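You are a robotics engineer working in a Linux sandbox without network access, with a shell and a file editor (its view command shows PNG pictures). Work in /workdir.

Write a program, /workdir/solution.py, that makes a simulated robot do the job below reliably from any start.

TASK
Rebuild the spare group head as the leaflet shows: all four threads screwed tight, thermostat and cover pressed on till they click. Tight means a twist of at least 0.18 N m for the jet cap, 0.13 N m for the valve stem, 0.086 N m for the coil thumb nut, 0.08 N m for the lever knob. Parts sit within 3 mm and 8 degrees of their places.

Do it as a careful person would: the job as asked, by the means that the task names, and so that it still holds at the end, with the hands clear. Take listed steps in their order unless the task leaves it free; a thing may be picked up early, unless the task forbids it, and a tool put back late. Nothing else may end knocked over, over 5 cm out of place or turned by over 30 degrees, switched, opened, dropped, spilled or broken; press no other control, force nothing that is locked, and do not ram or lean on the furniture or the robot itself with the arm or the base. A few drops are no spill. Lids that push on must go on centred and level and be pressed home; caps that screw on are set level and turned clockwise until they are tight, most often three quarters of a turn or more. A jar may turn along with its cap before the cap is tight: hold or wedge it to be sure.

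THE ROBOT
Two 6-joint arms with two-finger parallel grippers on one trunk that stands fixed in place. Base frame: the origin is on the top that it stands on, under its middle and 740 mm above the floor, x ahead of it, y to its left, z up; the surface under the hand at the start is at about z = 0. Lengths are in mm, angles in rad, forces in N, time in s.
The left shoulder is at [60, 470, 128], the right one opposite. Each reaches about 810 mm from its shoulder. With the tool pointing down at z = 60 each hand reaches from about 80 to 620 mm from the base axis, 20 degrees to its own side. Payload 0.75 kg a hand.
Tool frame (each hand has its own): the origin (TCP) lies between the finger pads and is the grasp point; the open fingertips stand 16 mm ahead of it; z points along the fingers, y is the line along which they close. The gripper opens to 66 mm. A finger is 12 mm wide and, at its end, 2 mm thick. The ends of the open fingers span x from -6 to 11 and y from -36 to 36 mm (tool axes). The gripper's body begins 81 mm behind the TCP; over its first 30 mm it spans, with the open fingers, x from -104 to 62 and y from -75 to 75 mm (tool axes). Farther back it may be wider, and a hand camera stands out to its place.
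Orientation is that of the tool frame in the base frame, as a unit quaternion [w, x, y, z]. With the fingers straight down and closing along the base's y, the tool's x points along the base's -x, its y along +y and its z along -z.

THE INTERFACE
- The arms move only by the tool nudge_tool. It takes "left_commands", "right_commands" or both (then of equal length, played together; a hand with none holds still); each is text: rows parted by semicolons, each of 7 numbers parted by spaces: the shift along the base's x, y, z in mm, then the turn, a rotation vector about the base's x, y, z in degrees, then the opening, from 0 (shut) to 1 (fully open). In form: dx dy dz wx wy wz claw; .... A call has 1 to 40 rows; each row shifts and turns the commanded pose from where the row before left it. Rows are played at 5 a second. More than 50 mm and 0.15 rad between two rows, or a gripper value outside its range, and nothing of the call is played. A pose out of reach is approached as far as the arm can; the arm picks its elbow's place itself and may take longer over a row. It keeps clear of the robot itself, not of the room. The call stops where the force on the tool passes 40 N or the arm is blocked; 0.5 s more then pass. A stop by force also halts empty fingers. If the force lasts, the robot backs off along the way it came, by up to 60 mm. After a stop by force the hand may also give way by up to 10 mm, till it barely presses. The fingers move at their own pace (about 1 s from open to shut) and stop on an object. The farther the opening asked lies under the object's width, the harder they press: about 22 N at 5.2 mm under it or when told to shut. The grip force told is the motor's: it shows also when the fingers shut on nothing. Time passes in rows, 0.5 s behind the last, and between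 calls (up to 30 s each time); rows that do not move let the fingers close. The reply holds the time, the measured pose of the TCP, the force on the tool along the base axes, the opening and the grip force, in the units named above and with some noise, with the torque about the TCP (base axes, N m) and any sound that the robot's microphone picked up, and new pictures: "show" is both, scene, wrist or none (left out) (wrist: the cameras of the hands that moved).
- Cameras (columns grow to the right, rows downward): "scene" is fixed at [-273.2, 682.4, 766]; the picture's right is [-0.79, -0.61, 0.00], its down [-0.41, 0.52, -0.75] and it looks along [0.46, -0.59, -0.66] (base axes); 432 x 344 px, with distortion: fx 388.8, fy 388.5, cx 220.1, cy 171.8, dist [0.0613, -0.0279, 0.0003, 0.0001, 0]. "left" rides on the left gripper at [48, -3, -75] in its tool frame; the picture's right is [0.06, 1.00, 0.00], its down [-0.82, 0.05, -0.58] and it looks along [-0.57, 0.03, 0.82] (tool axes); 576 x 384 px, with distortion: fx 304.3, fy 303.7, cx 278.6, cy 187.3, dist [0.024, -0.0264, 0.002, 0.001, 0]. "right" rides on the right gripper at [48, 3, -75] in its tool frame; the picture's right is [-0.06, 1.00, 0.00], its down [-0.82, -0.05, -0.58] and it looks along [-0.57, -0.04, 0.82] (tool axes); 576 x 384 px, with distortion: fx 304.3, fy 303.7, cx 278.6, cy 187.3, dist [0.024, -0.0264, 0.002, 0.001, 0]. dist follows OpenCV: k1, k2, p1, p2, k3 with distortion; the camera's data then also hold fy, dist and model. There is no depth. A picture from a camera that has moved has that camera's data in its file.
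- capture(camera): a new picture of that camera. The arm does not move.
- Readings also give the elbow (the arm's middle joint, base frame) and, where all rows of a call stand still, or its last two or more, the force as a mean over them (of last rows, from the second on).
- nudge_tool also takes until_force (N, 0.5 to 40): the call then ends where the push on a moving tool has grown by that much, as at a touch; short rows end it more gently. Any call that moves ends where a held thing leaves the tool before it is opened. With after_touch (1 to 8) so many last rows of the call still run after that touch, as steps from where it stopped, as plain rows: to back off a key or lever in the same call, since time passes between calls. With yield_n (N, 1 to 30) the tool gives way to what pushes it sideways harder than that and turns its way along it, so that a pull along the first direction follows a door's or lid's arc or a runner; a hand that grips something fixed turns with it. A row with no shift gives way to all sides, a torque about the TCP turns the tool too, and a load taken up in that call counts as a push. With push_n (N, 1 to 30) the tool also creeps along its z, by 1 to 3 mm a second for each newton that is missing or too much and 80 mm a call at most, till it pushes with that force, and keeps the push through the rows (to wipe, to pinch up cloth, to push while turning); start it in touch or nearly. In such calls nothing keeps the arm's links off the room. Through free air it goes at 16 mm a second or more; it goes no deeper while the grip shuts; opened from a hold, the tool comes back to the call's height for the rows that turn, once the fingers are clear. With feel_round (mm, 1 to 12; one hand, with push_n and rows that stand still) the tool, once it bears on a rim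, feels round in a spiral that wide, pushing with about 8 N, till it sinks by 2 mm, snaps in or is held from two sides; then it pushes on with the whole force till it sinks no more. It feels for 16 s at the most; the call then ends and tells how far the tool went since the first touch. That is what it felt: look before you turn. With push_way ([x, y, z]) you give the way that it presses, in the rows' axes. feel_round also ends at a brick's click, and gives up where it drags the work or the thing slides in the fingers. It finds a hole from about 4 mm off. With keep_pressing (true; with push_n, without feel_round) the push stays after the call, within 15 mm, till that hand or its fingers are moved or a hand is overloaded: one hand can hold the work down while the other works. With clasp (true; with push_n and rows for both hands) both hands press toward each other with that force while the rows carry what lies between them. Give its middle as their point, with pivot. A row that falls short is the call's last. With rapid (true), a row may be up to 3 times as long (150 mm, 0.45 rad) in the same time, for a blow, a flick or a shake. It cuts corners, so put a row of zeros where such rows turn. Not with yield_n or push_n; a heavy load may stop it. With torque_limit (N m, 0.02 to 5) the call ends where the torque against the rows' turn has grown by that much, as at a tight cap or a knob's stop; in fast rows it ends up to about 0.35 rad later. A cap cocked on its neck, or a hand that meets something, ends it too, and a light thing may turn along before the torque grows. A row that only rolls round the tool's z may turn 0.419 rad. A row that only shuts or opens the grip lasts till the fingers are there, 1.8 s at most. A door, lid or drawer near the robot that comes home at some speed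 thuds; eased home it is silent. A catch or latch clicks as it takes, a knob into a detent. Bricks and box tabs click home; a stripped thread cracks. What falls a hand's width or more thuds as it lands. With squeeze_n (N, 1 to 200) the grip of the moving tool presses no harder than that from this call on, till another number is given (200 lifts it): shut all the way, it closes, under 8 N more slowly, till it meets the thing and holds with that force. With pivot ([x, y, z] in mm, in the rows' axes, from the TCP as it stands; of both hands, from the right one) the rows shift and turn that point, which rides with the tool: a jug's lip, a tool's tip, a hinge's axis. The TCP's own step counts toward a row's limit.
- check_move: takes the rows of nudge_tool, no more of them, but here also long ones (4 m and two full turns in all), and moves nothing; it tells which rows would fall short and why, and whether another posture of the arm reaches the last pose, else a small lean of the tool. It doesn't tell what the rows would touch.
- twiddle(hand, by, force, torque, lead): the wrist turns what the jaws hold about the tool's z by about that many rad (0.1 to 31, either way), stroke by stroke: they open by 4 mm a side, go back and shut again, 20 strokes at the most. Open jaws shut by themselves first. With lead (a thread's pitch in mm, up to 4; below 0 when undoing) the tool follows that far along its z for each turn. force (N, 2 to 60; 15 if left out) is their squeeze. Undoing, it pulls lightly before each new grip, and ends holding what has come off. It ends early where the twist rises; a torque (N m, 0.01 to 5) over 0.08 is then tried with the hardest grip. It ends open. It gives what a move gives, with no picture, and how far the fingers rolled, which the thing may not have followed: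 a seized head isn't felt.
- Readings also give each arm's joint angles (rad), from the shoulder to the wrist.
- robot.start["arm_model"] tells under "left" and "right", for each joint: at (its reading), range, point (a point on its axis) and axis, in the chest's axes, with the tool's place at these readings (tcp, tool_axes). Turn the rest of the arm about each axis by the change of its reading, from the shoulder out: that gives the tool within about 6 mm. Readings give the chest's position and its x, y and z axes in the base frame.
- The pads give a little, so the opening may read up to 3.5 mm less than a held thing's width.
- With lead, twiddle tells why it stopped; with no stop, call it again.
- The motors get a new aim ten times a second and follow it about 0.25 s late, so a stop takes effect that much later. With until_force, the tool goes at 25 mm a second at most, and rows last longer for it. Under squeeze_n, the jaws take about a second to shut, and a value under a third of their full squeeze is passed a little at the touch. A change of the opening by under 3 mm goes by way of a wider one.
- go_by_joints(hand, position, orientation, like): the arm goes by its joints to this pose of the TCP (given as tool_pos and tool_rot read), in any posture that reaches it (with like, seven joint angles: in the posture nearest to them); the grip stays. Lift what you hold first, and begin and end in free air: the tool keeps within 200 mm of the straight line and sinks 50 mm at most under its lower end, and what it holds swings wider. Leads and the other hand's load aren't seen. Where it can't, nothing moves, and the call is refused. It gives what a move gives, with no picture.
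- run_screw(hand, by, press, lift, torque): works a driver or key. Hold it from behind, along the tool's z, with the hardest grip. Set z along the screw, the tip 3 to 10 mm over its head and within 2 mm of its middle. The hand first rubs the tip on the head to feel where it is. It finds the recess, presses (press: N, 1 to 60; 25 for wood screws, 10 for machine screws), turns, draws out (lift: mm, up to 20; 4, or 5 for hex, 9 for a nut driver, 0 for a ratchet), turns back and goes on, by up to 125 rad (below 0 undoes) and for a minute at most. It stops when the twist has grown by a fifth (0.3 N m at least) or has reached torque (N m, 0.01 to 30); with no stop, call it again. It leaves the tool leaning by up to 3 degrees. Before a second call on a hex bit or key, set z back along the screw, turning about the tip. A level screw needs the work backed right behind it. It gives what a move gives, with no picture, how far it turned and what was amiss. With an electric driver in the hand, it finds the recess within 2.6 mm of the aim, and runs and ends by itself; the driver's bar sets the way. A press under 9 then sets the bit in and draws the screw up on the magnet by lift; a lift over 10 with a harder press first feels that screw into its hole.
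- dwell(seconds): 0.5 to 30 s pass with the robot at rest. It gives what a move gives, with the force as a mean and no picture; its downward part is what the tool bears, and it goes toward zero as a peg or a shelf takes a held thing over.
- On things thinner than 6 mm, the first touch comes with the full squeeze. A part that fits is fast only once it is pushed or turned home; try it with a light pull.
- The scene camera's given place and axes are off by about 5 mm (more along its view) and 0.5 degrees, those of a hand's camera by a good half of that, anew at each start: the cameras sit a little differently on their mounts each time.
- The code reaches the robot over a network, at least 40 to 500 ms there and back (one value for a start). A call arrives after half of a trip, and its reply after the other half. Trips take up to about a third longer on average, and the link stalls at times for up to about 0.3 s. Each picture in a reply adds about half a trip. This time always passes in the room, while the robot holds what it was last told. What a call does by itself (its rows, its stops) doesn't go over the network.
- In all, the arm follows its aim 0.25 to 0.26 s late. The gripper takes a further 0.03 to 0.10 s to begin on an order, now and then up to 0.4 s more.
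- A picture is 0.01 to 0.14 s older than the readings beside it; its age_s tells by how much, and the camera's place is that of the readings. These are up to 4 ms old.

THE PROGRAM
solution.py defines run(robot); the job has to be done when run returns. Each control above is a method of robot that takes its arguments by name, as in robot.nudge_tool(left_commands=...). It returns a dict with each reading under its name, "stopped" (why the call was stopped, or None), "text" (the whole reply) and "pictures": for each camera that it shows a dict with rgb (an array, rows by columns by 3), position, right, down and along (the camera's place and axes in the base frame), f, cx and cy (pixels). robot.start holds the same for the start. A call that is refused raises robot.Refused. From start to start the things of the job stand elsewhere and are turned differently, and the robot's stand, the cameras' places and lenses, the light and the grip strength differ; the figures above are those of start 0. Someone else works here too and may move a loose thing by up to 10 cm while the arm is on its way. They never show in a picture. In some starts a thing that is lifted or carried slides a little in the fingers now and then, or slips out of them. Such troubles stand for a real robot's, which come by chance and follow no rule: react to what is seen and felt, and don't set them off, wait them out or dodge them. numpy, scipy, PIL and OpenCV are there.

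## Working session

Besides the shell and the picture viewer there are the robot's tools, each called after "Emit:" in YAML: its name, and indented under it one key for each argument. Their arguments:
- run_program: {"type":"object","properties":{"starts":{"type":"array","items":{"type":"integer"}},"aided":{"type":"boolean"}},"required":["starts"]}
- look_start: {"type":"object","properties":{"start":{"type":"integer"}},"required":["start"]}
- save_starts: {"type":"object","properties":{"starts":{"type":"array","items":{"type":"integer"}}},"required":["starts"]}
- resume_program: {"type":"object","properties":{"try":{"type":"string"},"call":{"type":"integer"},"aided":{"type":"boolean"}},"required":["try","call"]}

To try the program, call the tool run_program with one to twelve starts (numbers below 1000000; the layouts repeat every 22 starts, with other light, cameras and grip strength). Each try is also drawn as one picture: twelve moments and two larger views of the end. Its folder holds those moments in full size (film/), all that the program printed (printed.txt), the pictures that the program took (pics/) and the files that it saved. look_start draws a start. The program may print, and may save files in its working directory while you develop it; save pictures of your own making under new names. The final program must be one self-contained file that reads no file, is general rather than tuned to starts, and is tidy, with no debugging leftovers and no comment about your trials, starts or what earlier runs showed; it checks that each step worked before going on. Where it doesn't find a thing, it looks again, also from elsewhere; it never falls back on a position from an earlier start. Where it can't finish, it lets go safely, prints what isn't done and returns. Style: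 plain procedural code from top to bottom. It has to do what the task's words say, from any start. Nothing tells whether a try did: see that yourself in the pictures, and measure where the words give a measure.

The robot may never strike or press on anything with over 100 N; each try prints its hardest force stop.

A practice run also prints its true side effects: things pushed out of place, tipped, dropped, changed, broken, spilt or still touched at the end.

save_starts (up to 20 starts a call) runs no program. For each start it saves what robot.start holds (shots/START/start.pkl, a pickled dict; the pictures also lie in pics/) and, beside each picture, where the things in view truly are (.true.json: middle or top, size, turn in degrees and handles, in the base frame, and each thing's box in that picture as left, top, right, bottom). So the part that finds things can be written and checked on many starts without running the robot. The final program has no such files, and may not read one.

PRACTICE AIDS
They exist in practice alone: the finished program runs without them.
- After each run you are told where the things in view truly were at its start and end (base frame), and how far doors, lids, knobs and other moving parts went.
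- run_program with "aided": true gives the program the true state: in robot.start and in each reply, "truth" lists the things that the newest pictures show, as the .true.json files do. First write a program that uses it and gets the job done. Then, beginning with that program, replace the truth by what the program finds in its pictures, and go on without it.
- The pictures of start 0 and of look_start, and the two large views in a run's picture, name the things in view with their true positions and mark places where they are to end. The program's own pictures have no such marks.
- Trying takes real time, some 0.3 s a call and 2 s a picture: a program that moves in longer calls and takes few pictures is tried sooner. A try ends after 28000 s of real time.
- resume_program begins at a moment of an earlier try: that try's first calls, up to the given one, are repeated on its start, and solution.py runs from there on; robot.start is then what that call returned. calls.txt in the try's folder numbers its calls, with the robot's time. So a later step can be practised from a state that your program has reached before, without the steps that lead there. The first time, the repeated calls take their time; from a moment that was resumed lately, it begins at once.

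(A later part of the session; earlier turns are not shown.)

View /workdir/v/st4.png

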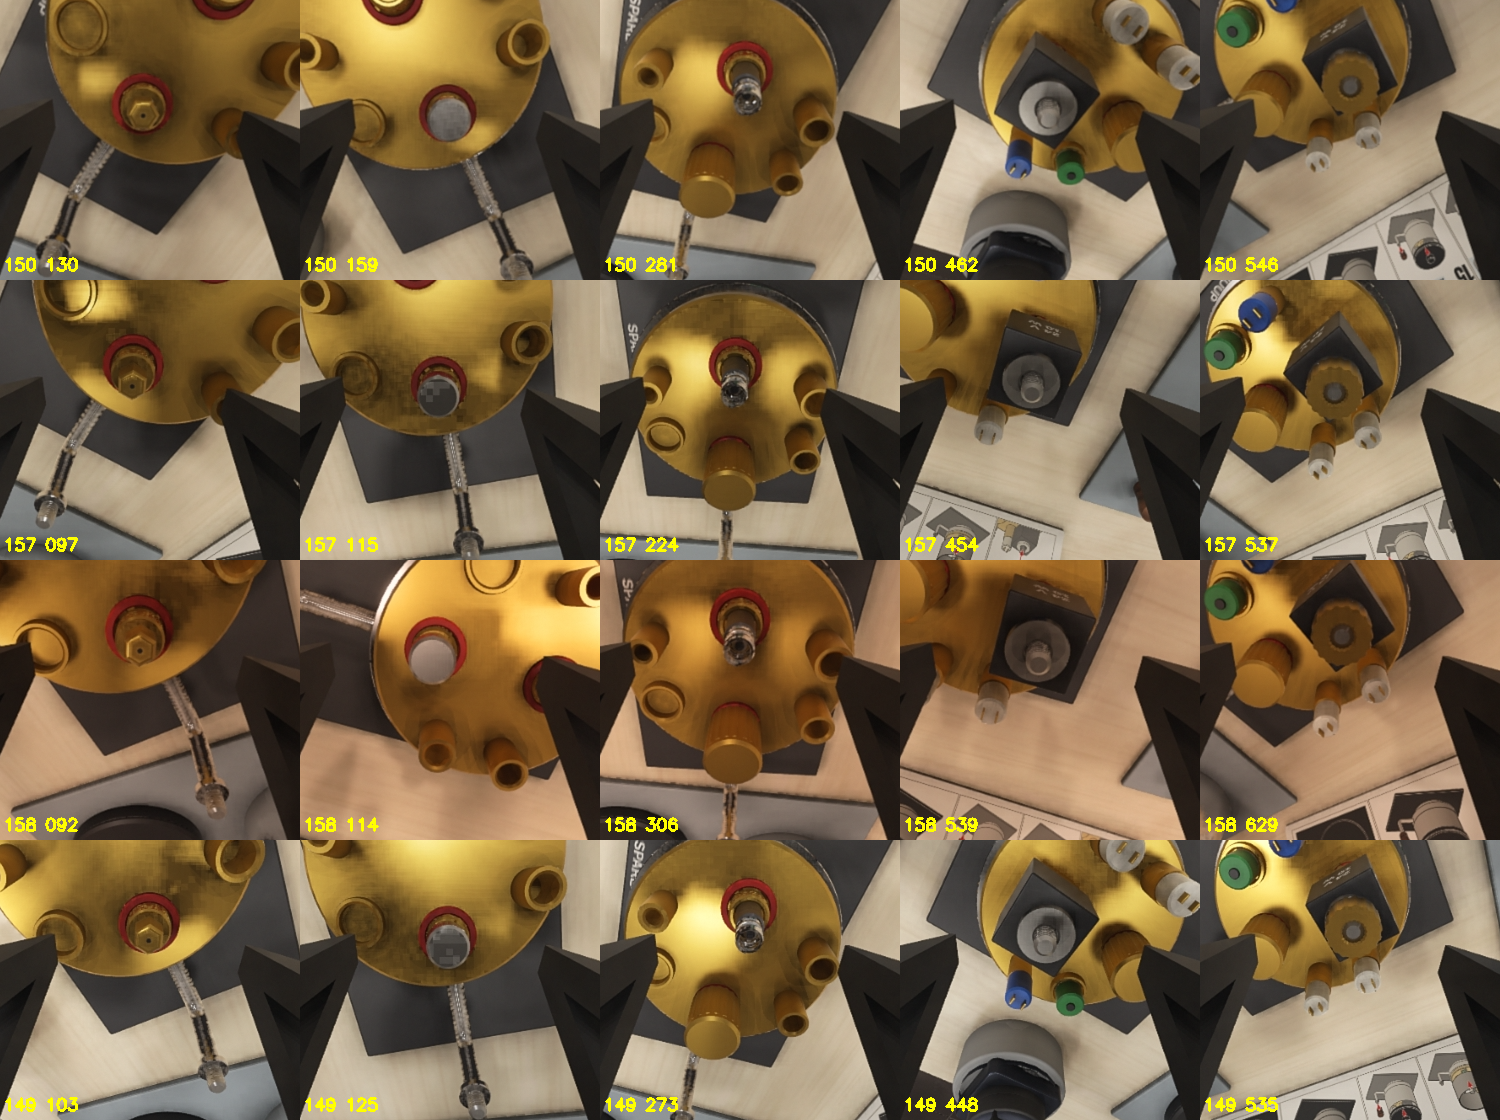

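View /workdir/v/st5.png

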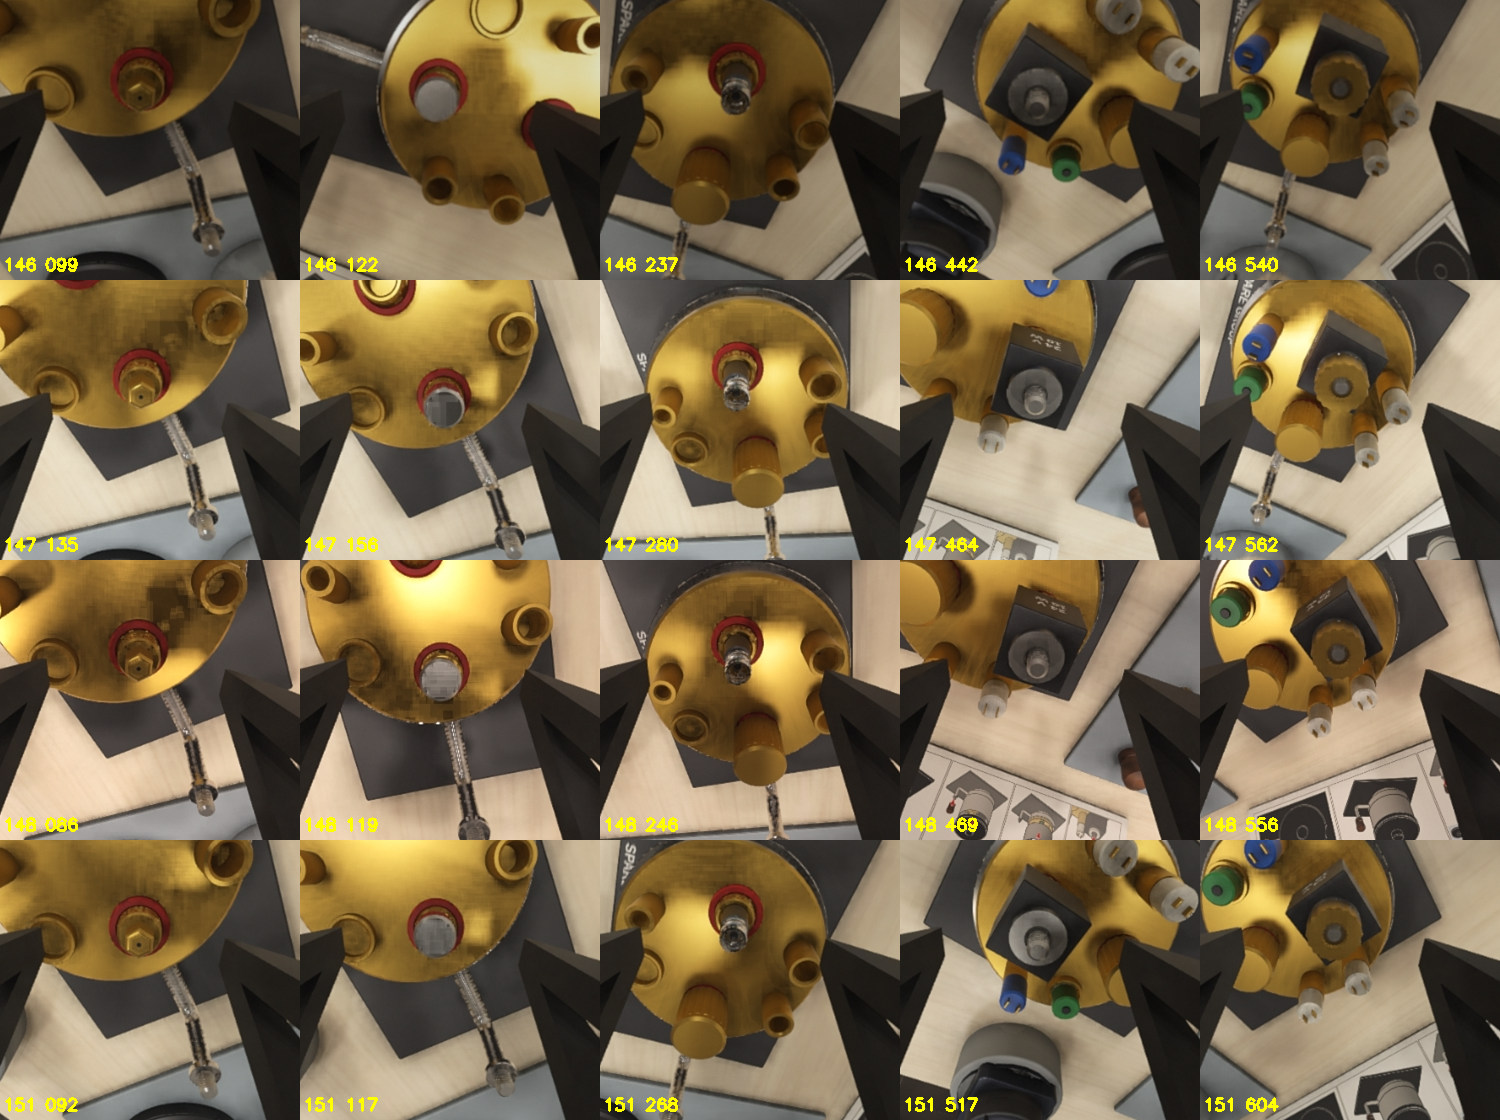

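View /workdir/v/st6.png

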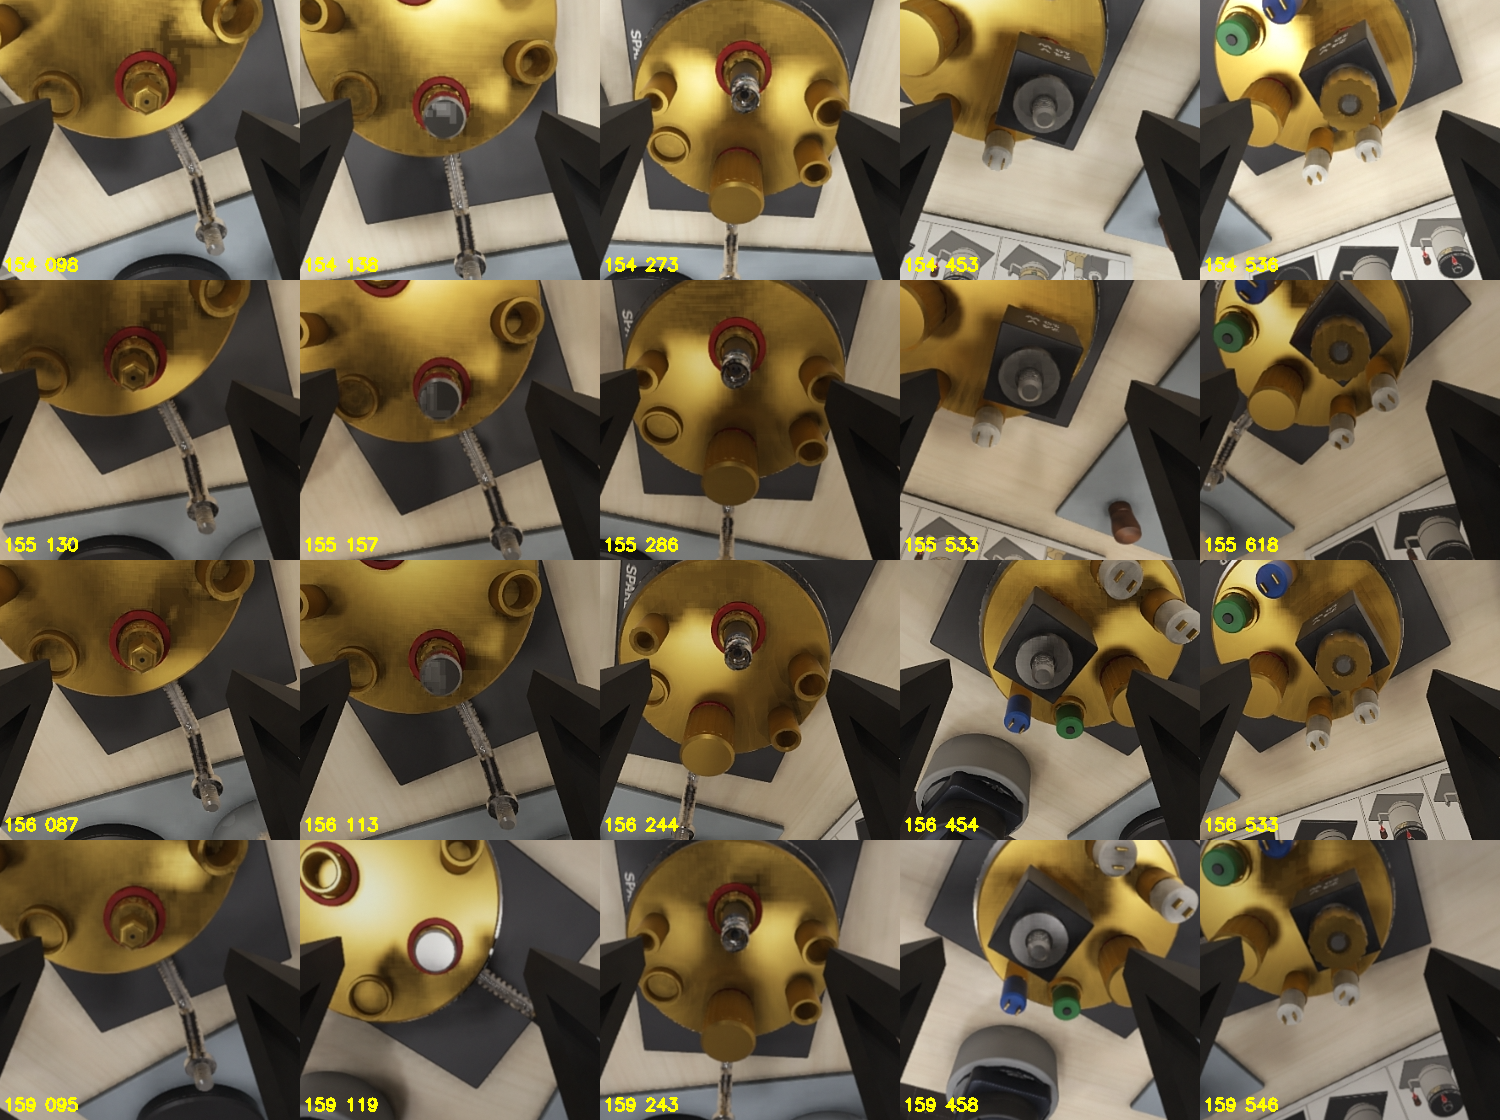

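View /workdir/runs/031_start158/film.png

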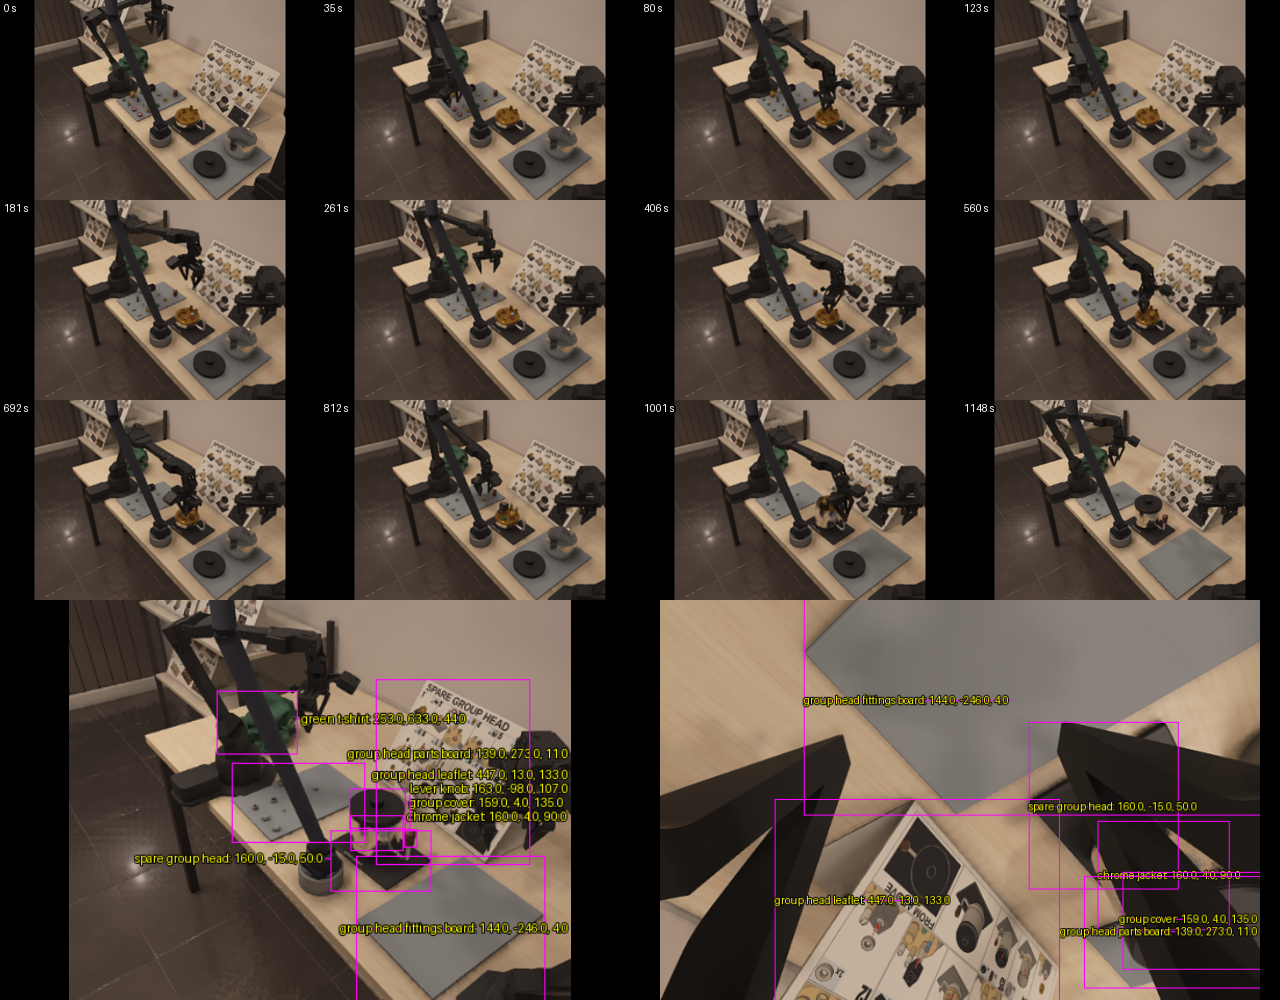

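```bash
cd /workdir; cmp solution.py runs/031_start159/solution.py && cmp solution.py runs/030_start20/solution.py && echo "same as tested"; grep -n -i "truth\|pickle\|open(\|imread\|debug\|trial\|sleep" solution.py; grep -n "print(" solution.py; cat runs/03[01]_*/printed.txt | sort | uniq -c | sort -rn; grep -l slipped runs/03[01]_*/printed.txt | wc -l
```

```text
same as tested
1746:            print(f'{name}: {trouble}')
1760:        print('The group head is rebuilt.')
1762:        print(f'Stopped: {reason}. Not done: {", ".join(left)}.')
1768:        print(f'The {STATE["working"]} hand is not clear: {reason}.')
     24 The group head is rebuilt.
      1 valve stem: it slipped out of the fingers
      1 valve seal: it slipped out of the fingers
      1 thumb nut: it slipped out of the fingers
      1 strainer: the strainer is not where it was
      1 spring: the spring does not show in its place
      1 second heater: the second heater does not show in its place
      1 second heater: it slipped out of the fingers
      1 plunger: it slipped out of the fingers
      1 jet: it slipped out of the fingers
      1 jet cap: the jet cap is not where it was
      1 jet cap: it slipped out of the fingers
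      1 jacket: the jacket is not where it was
      1 jacket: the jacket does not go home
      1 cover: it slipped out of the fingers
      1 coil: the coil is not where it was
6
```

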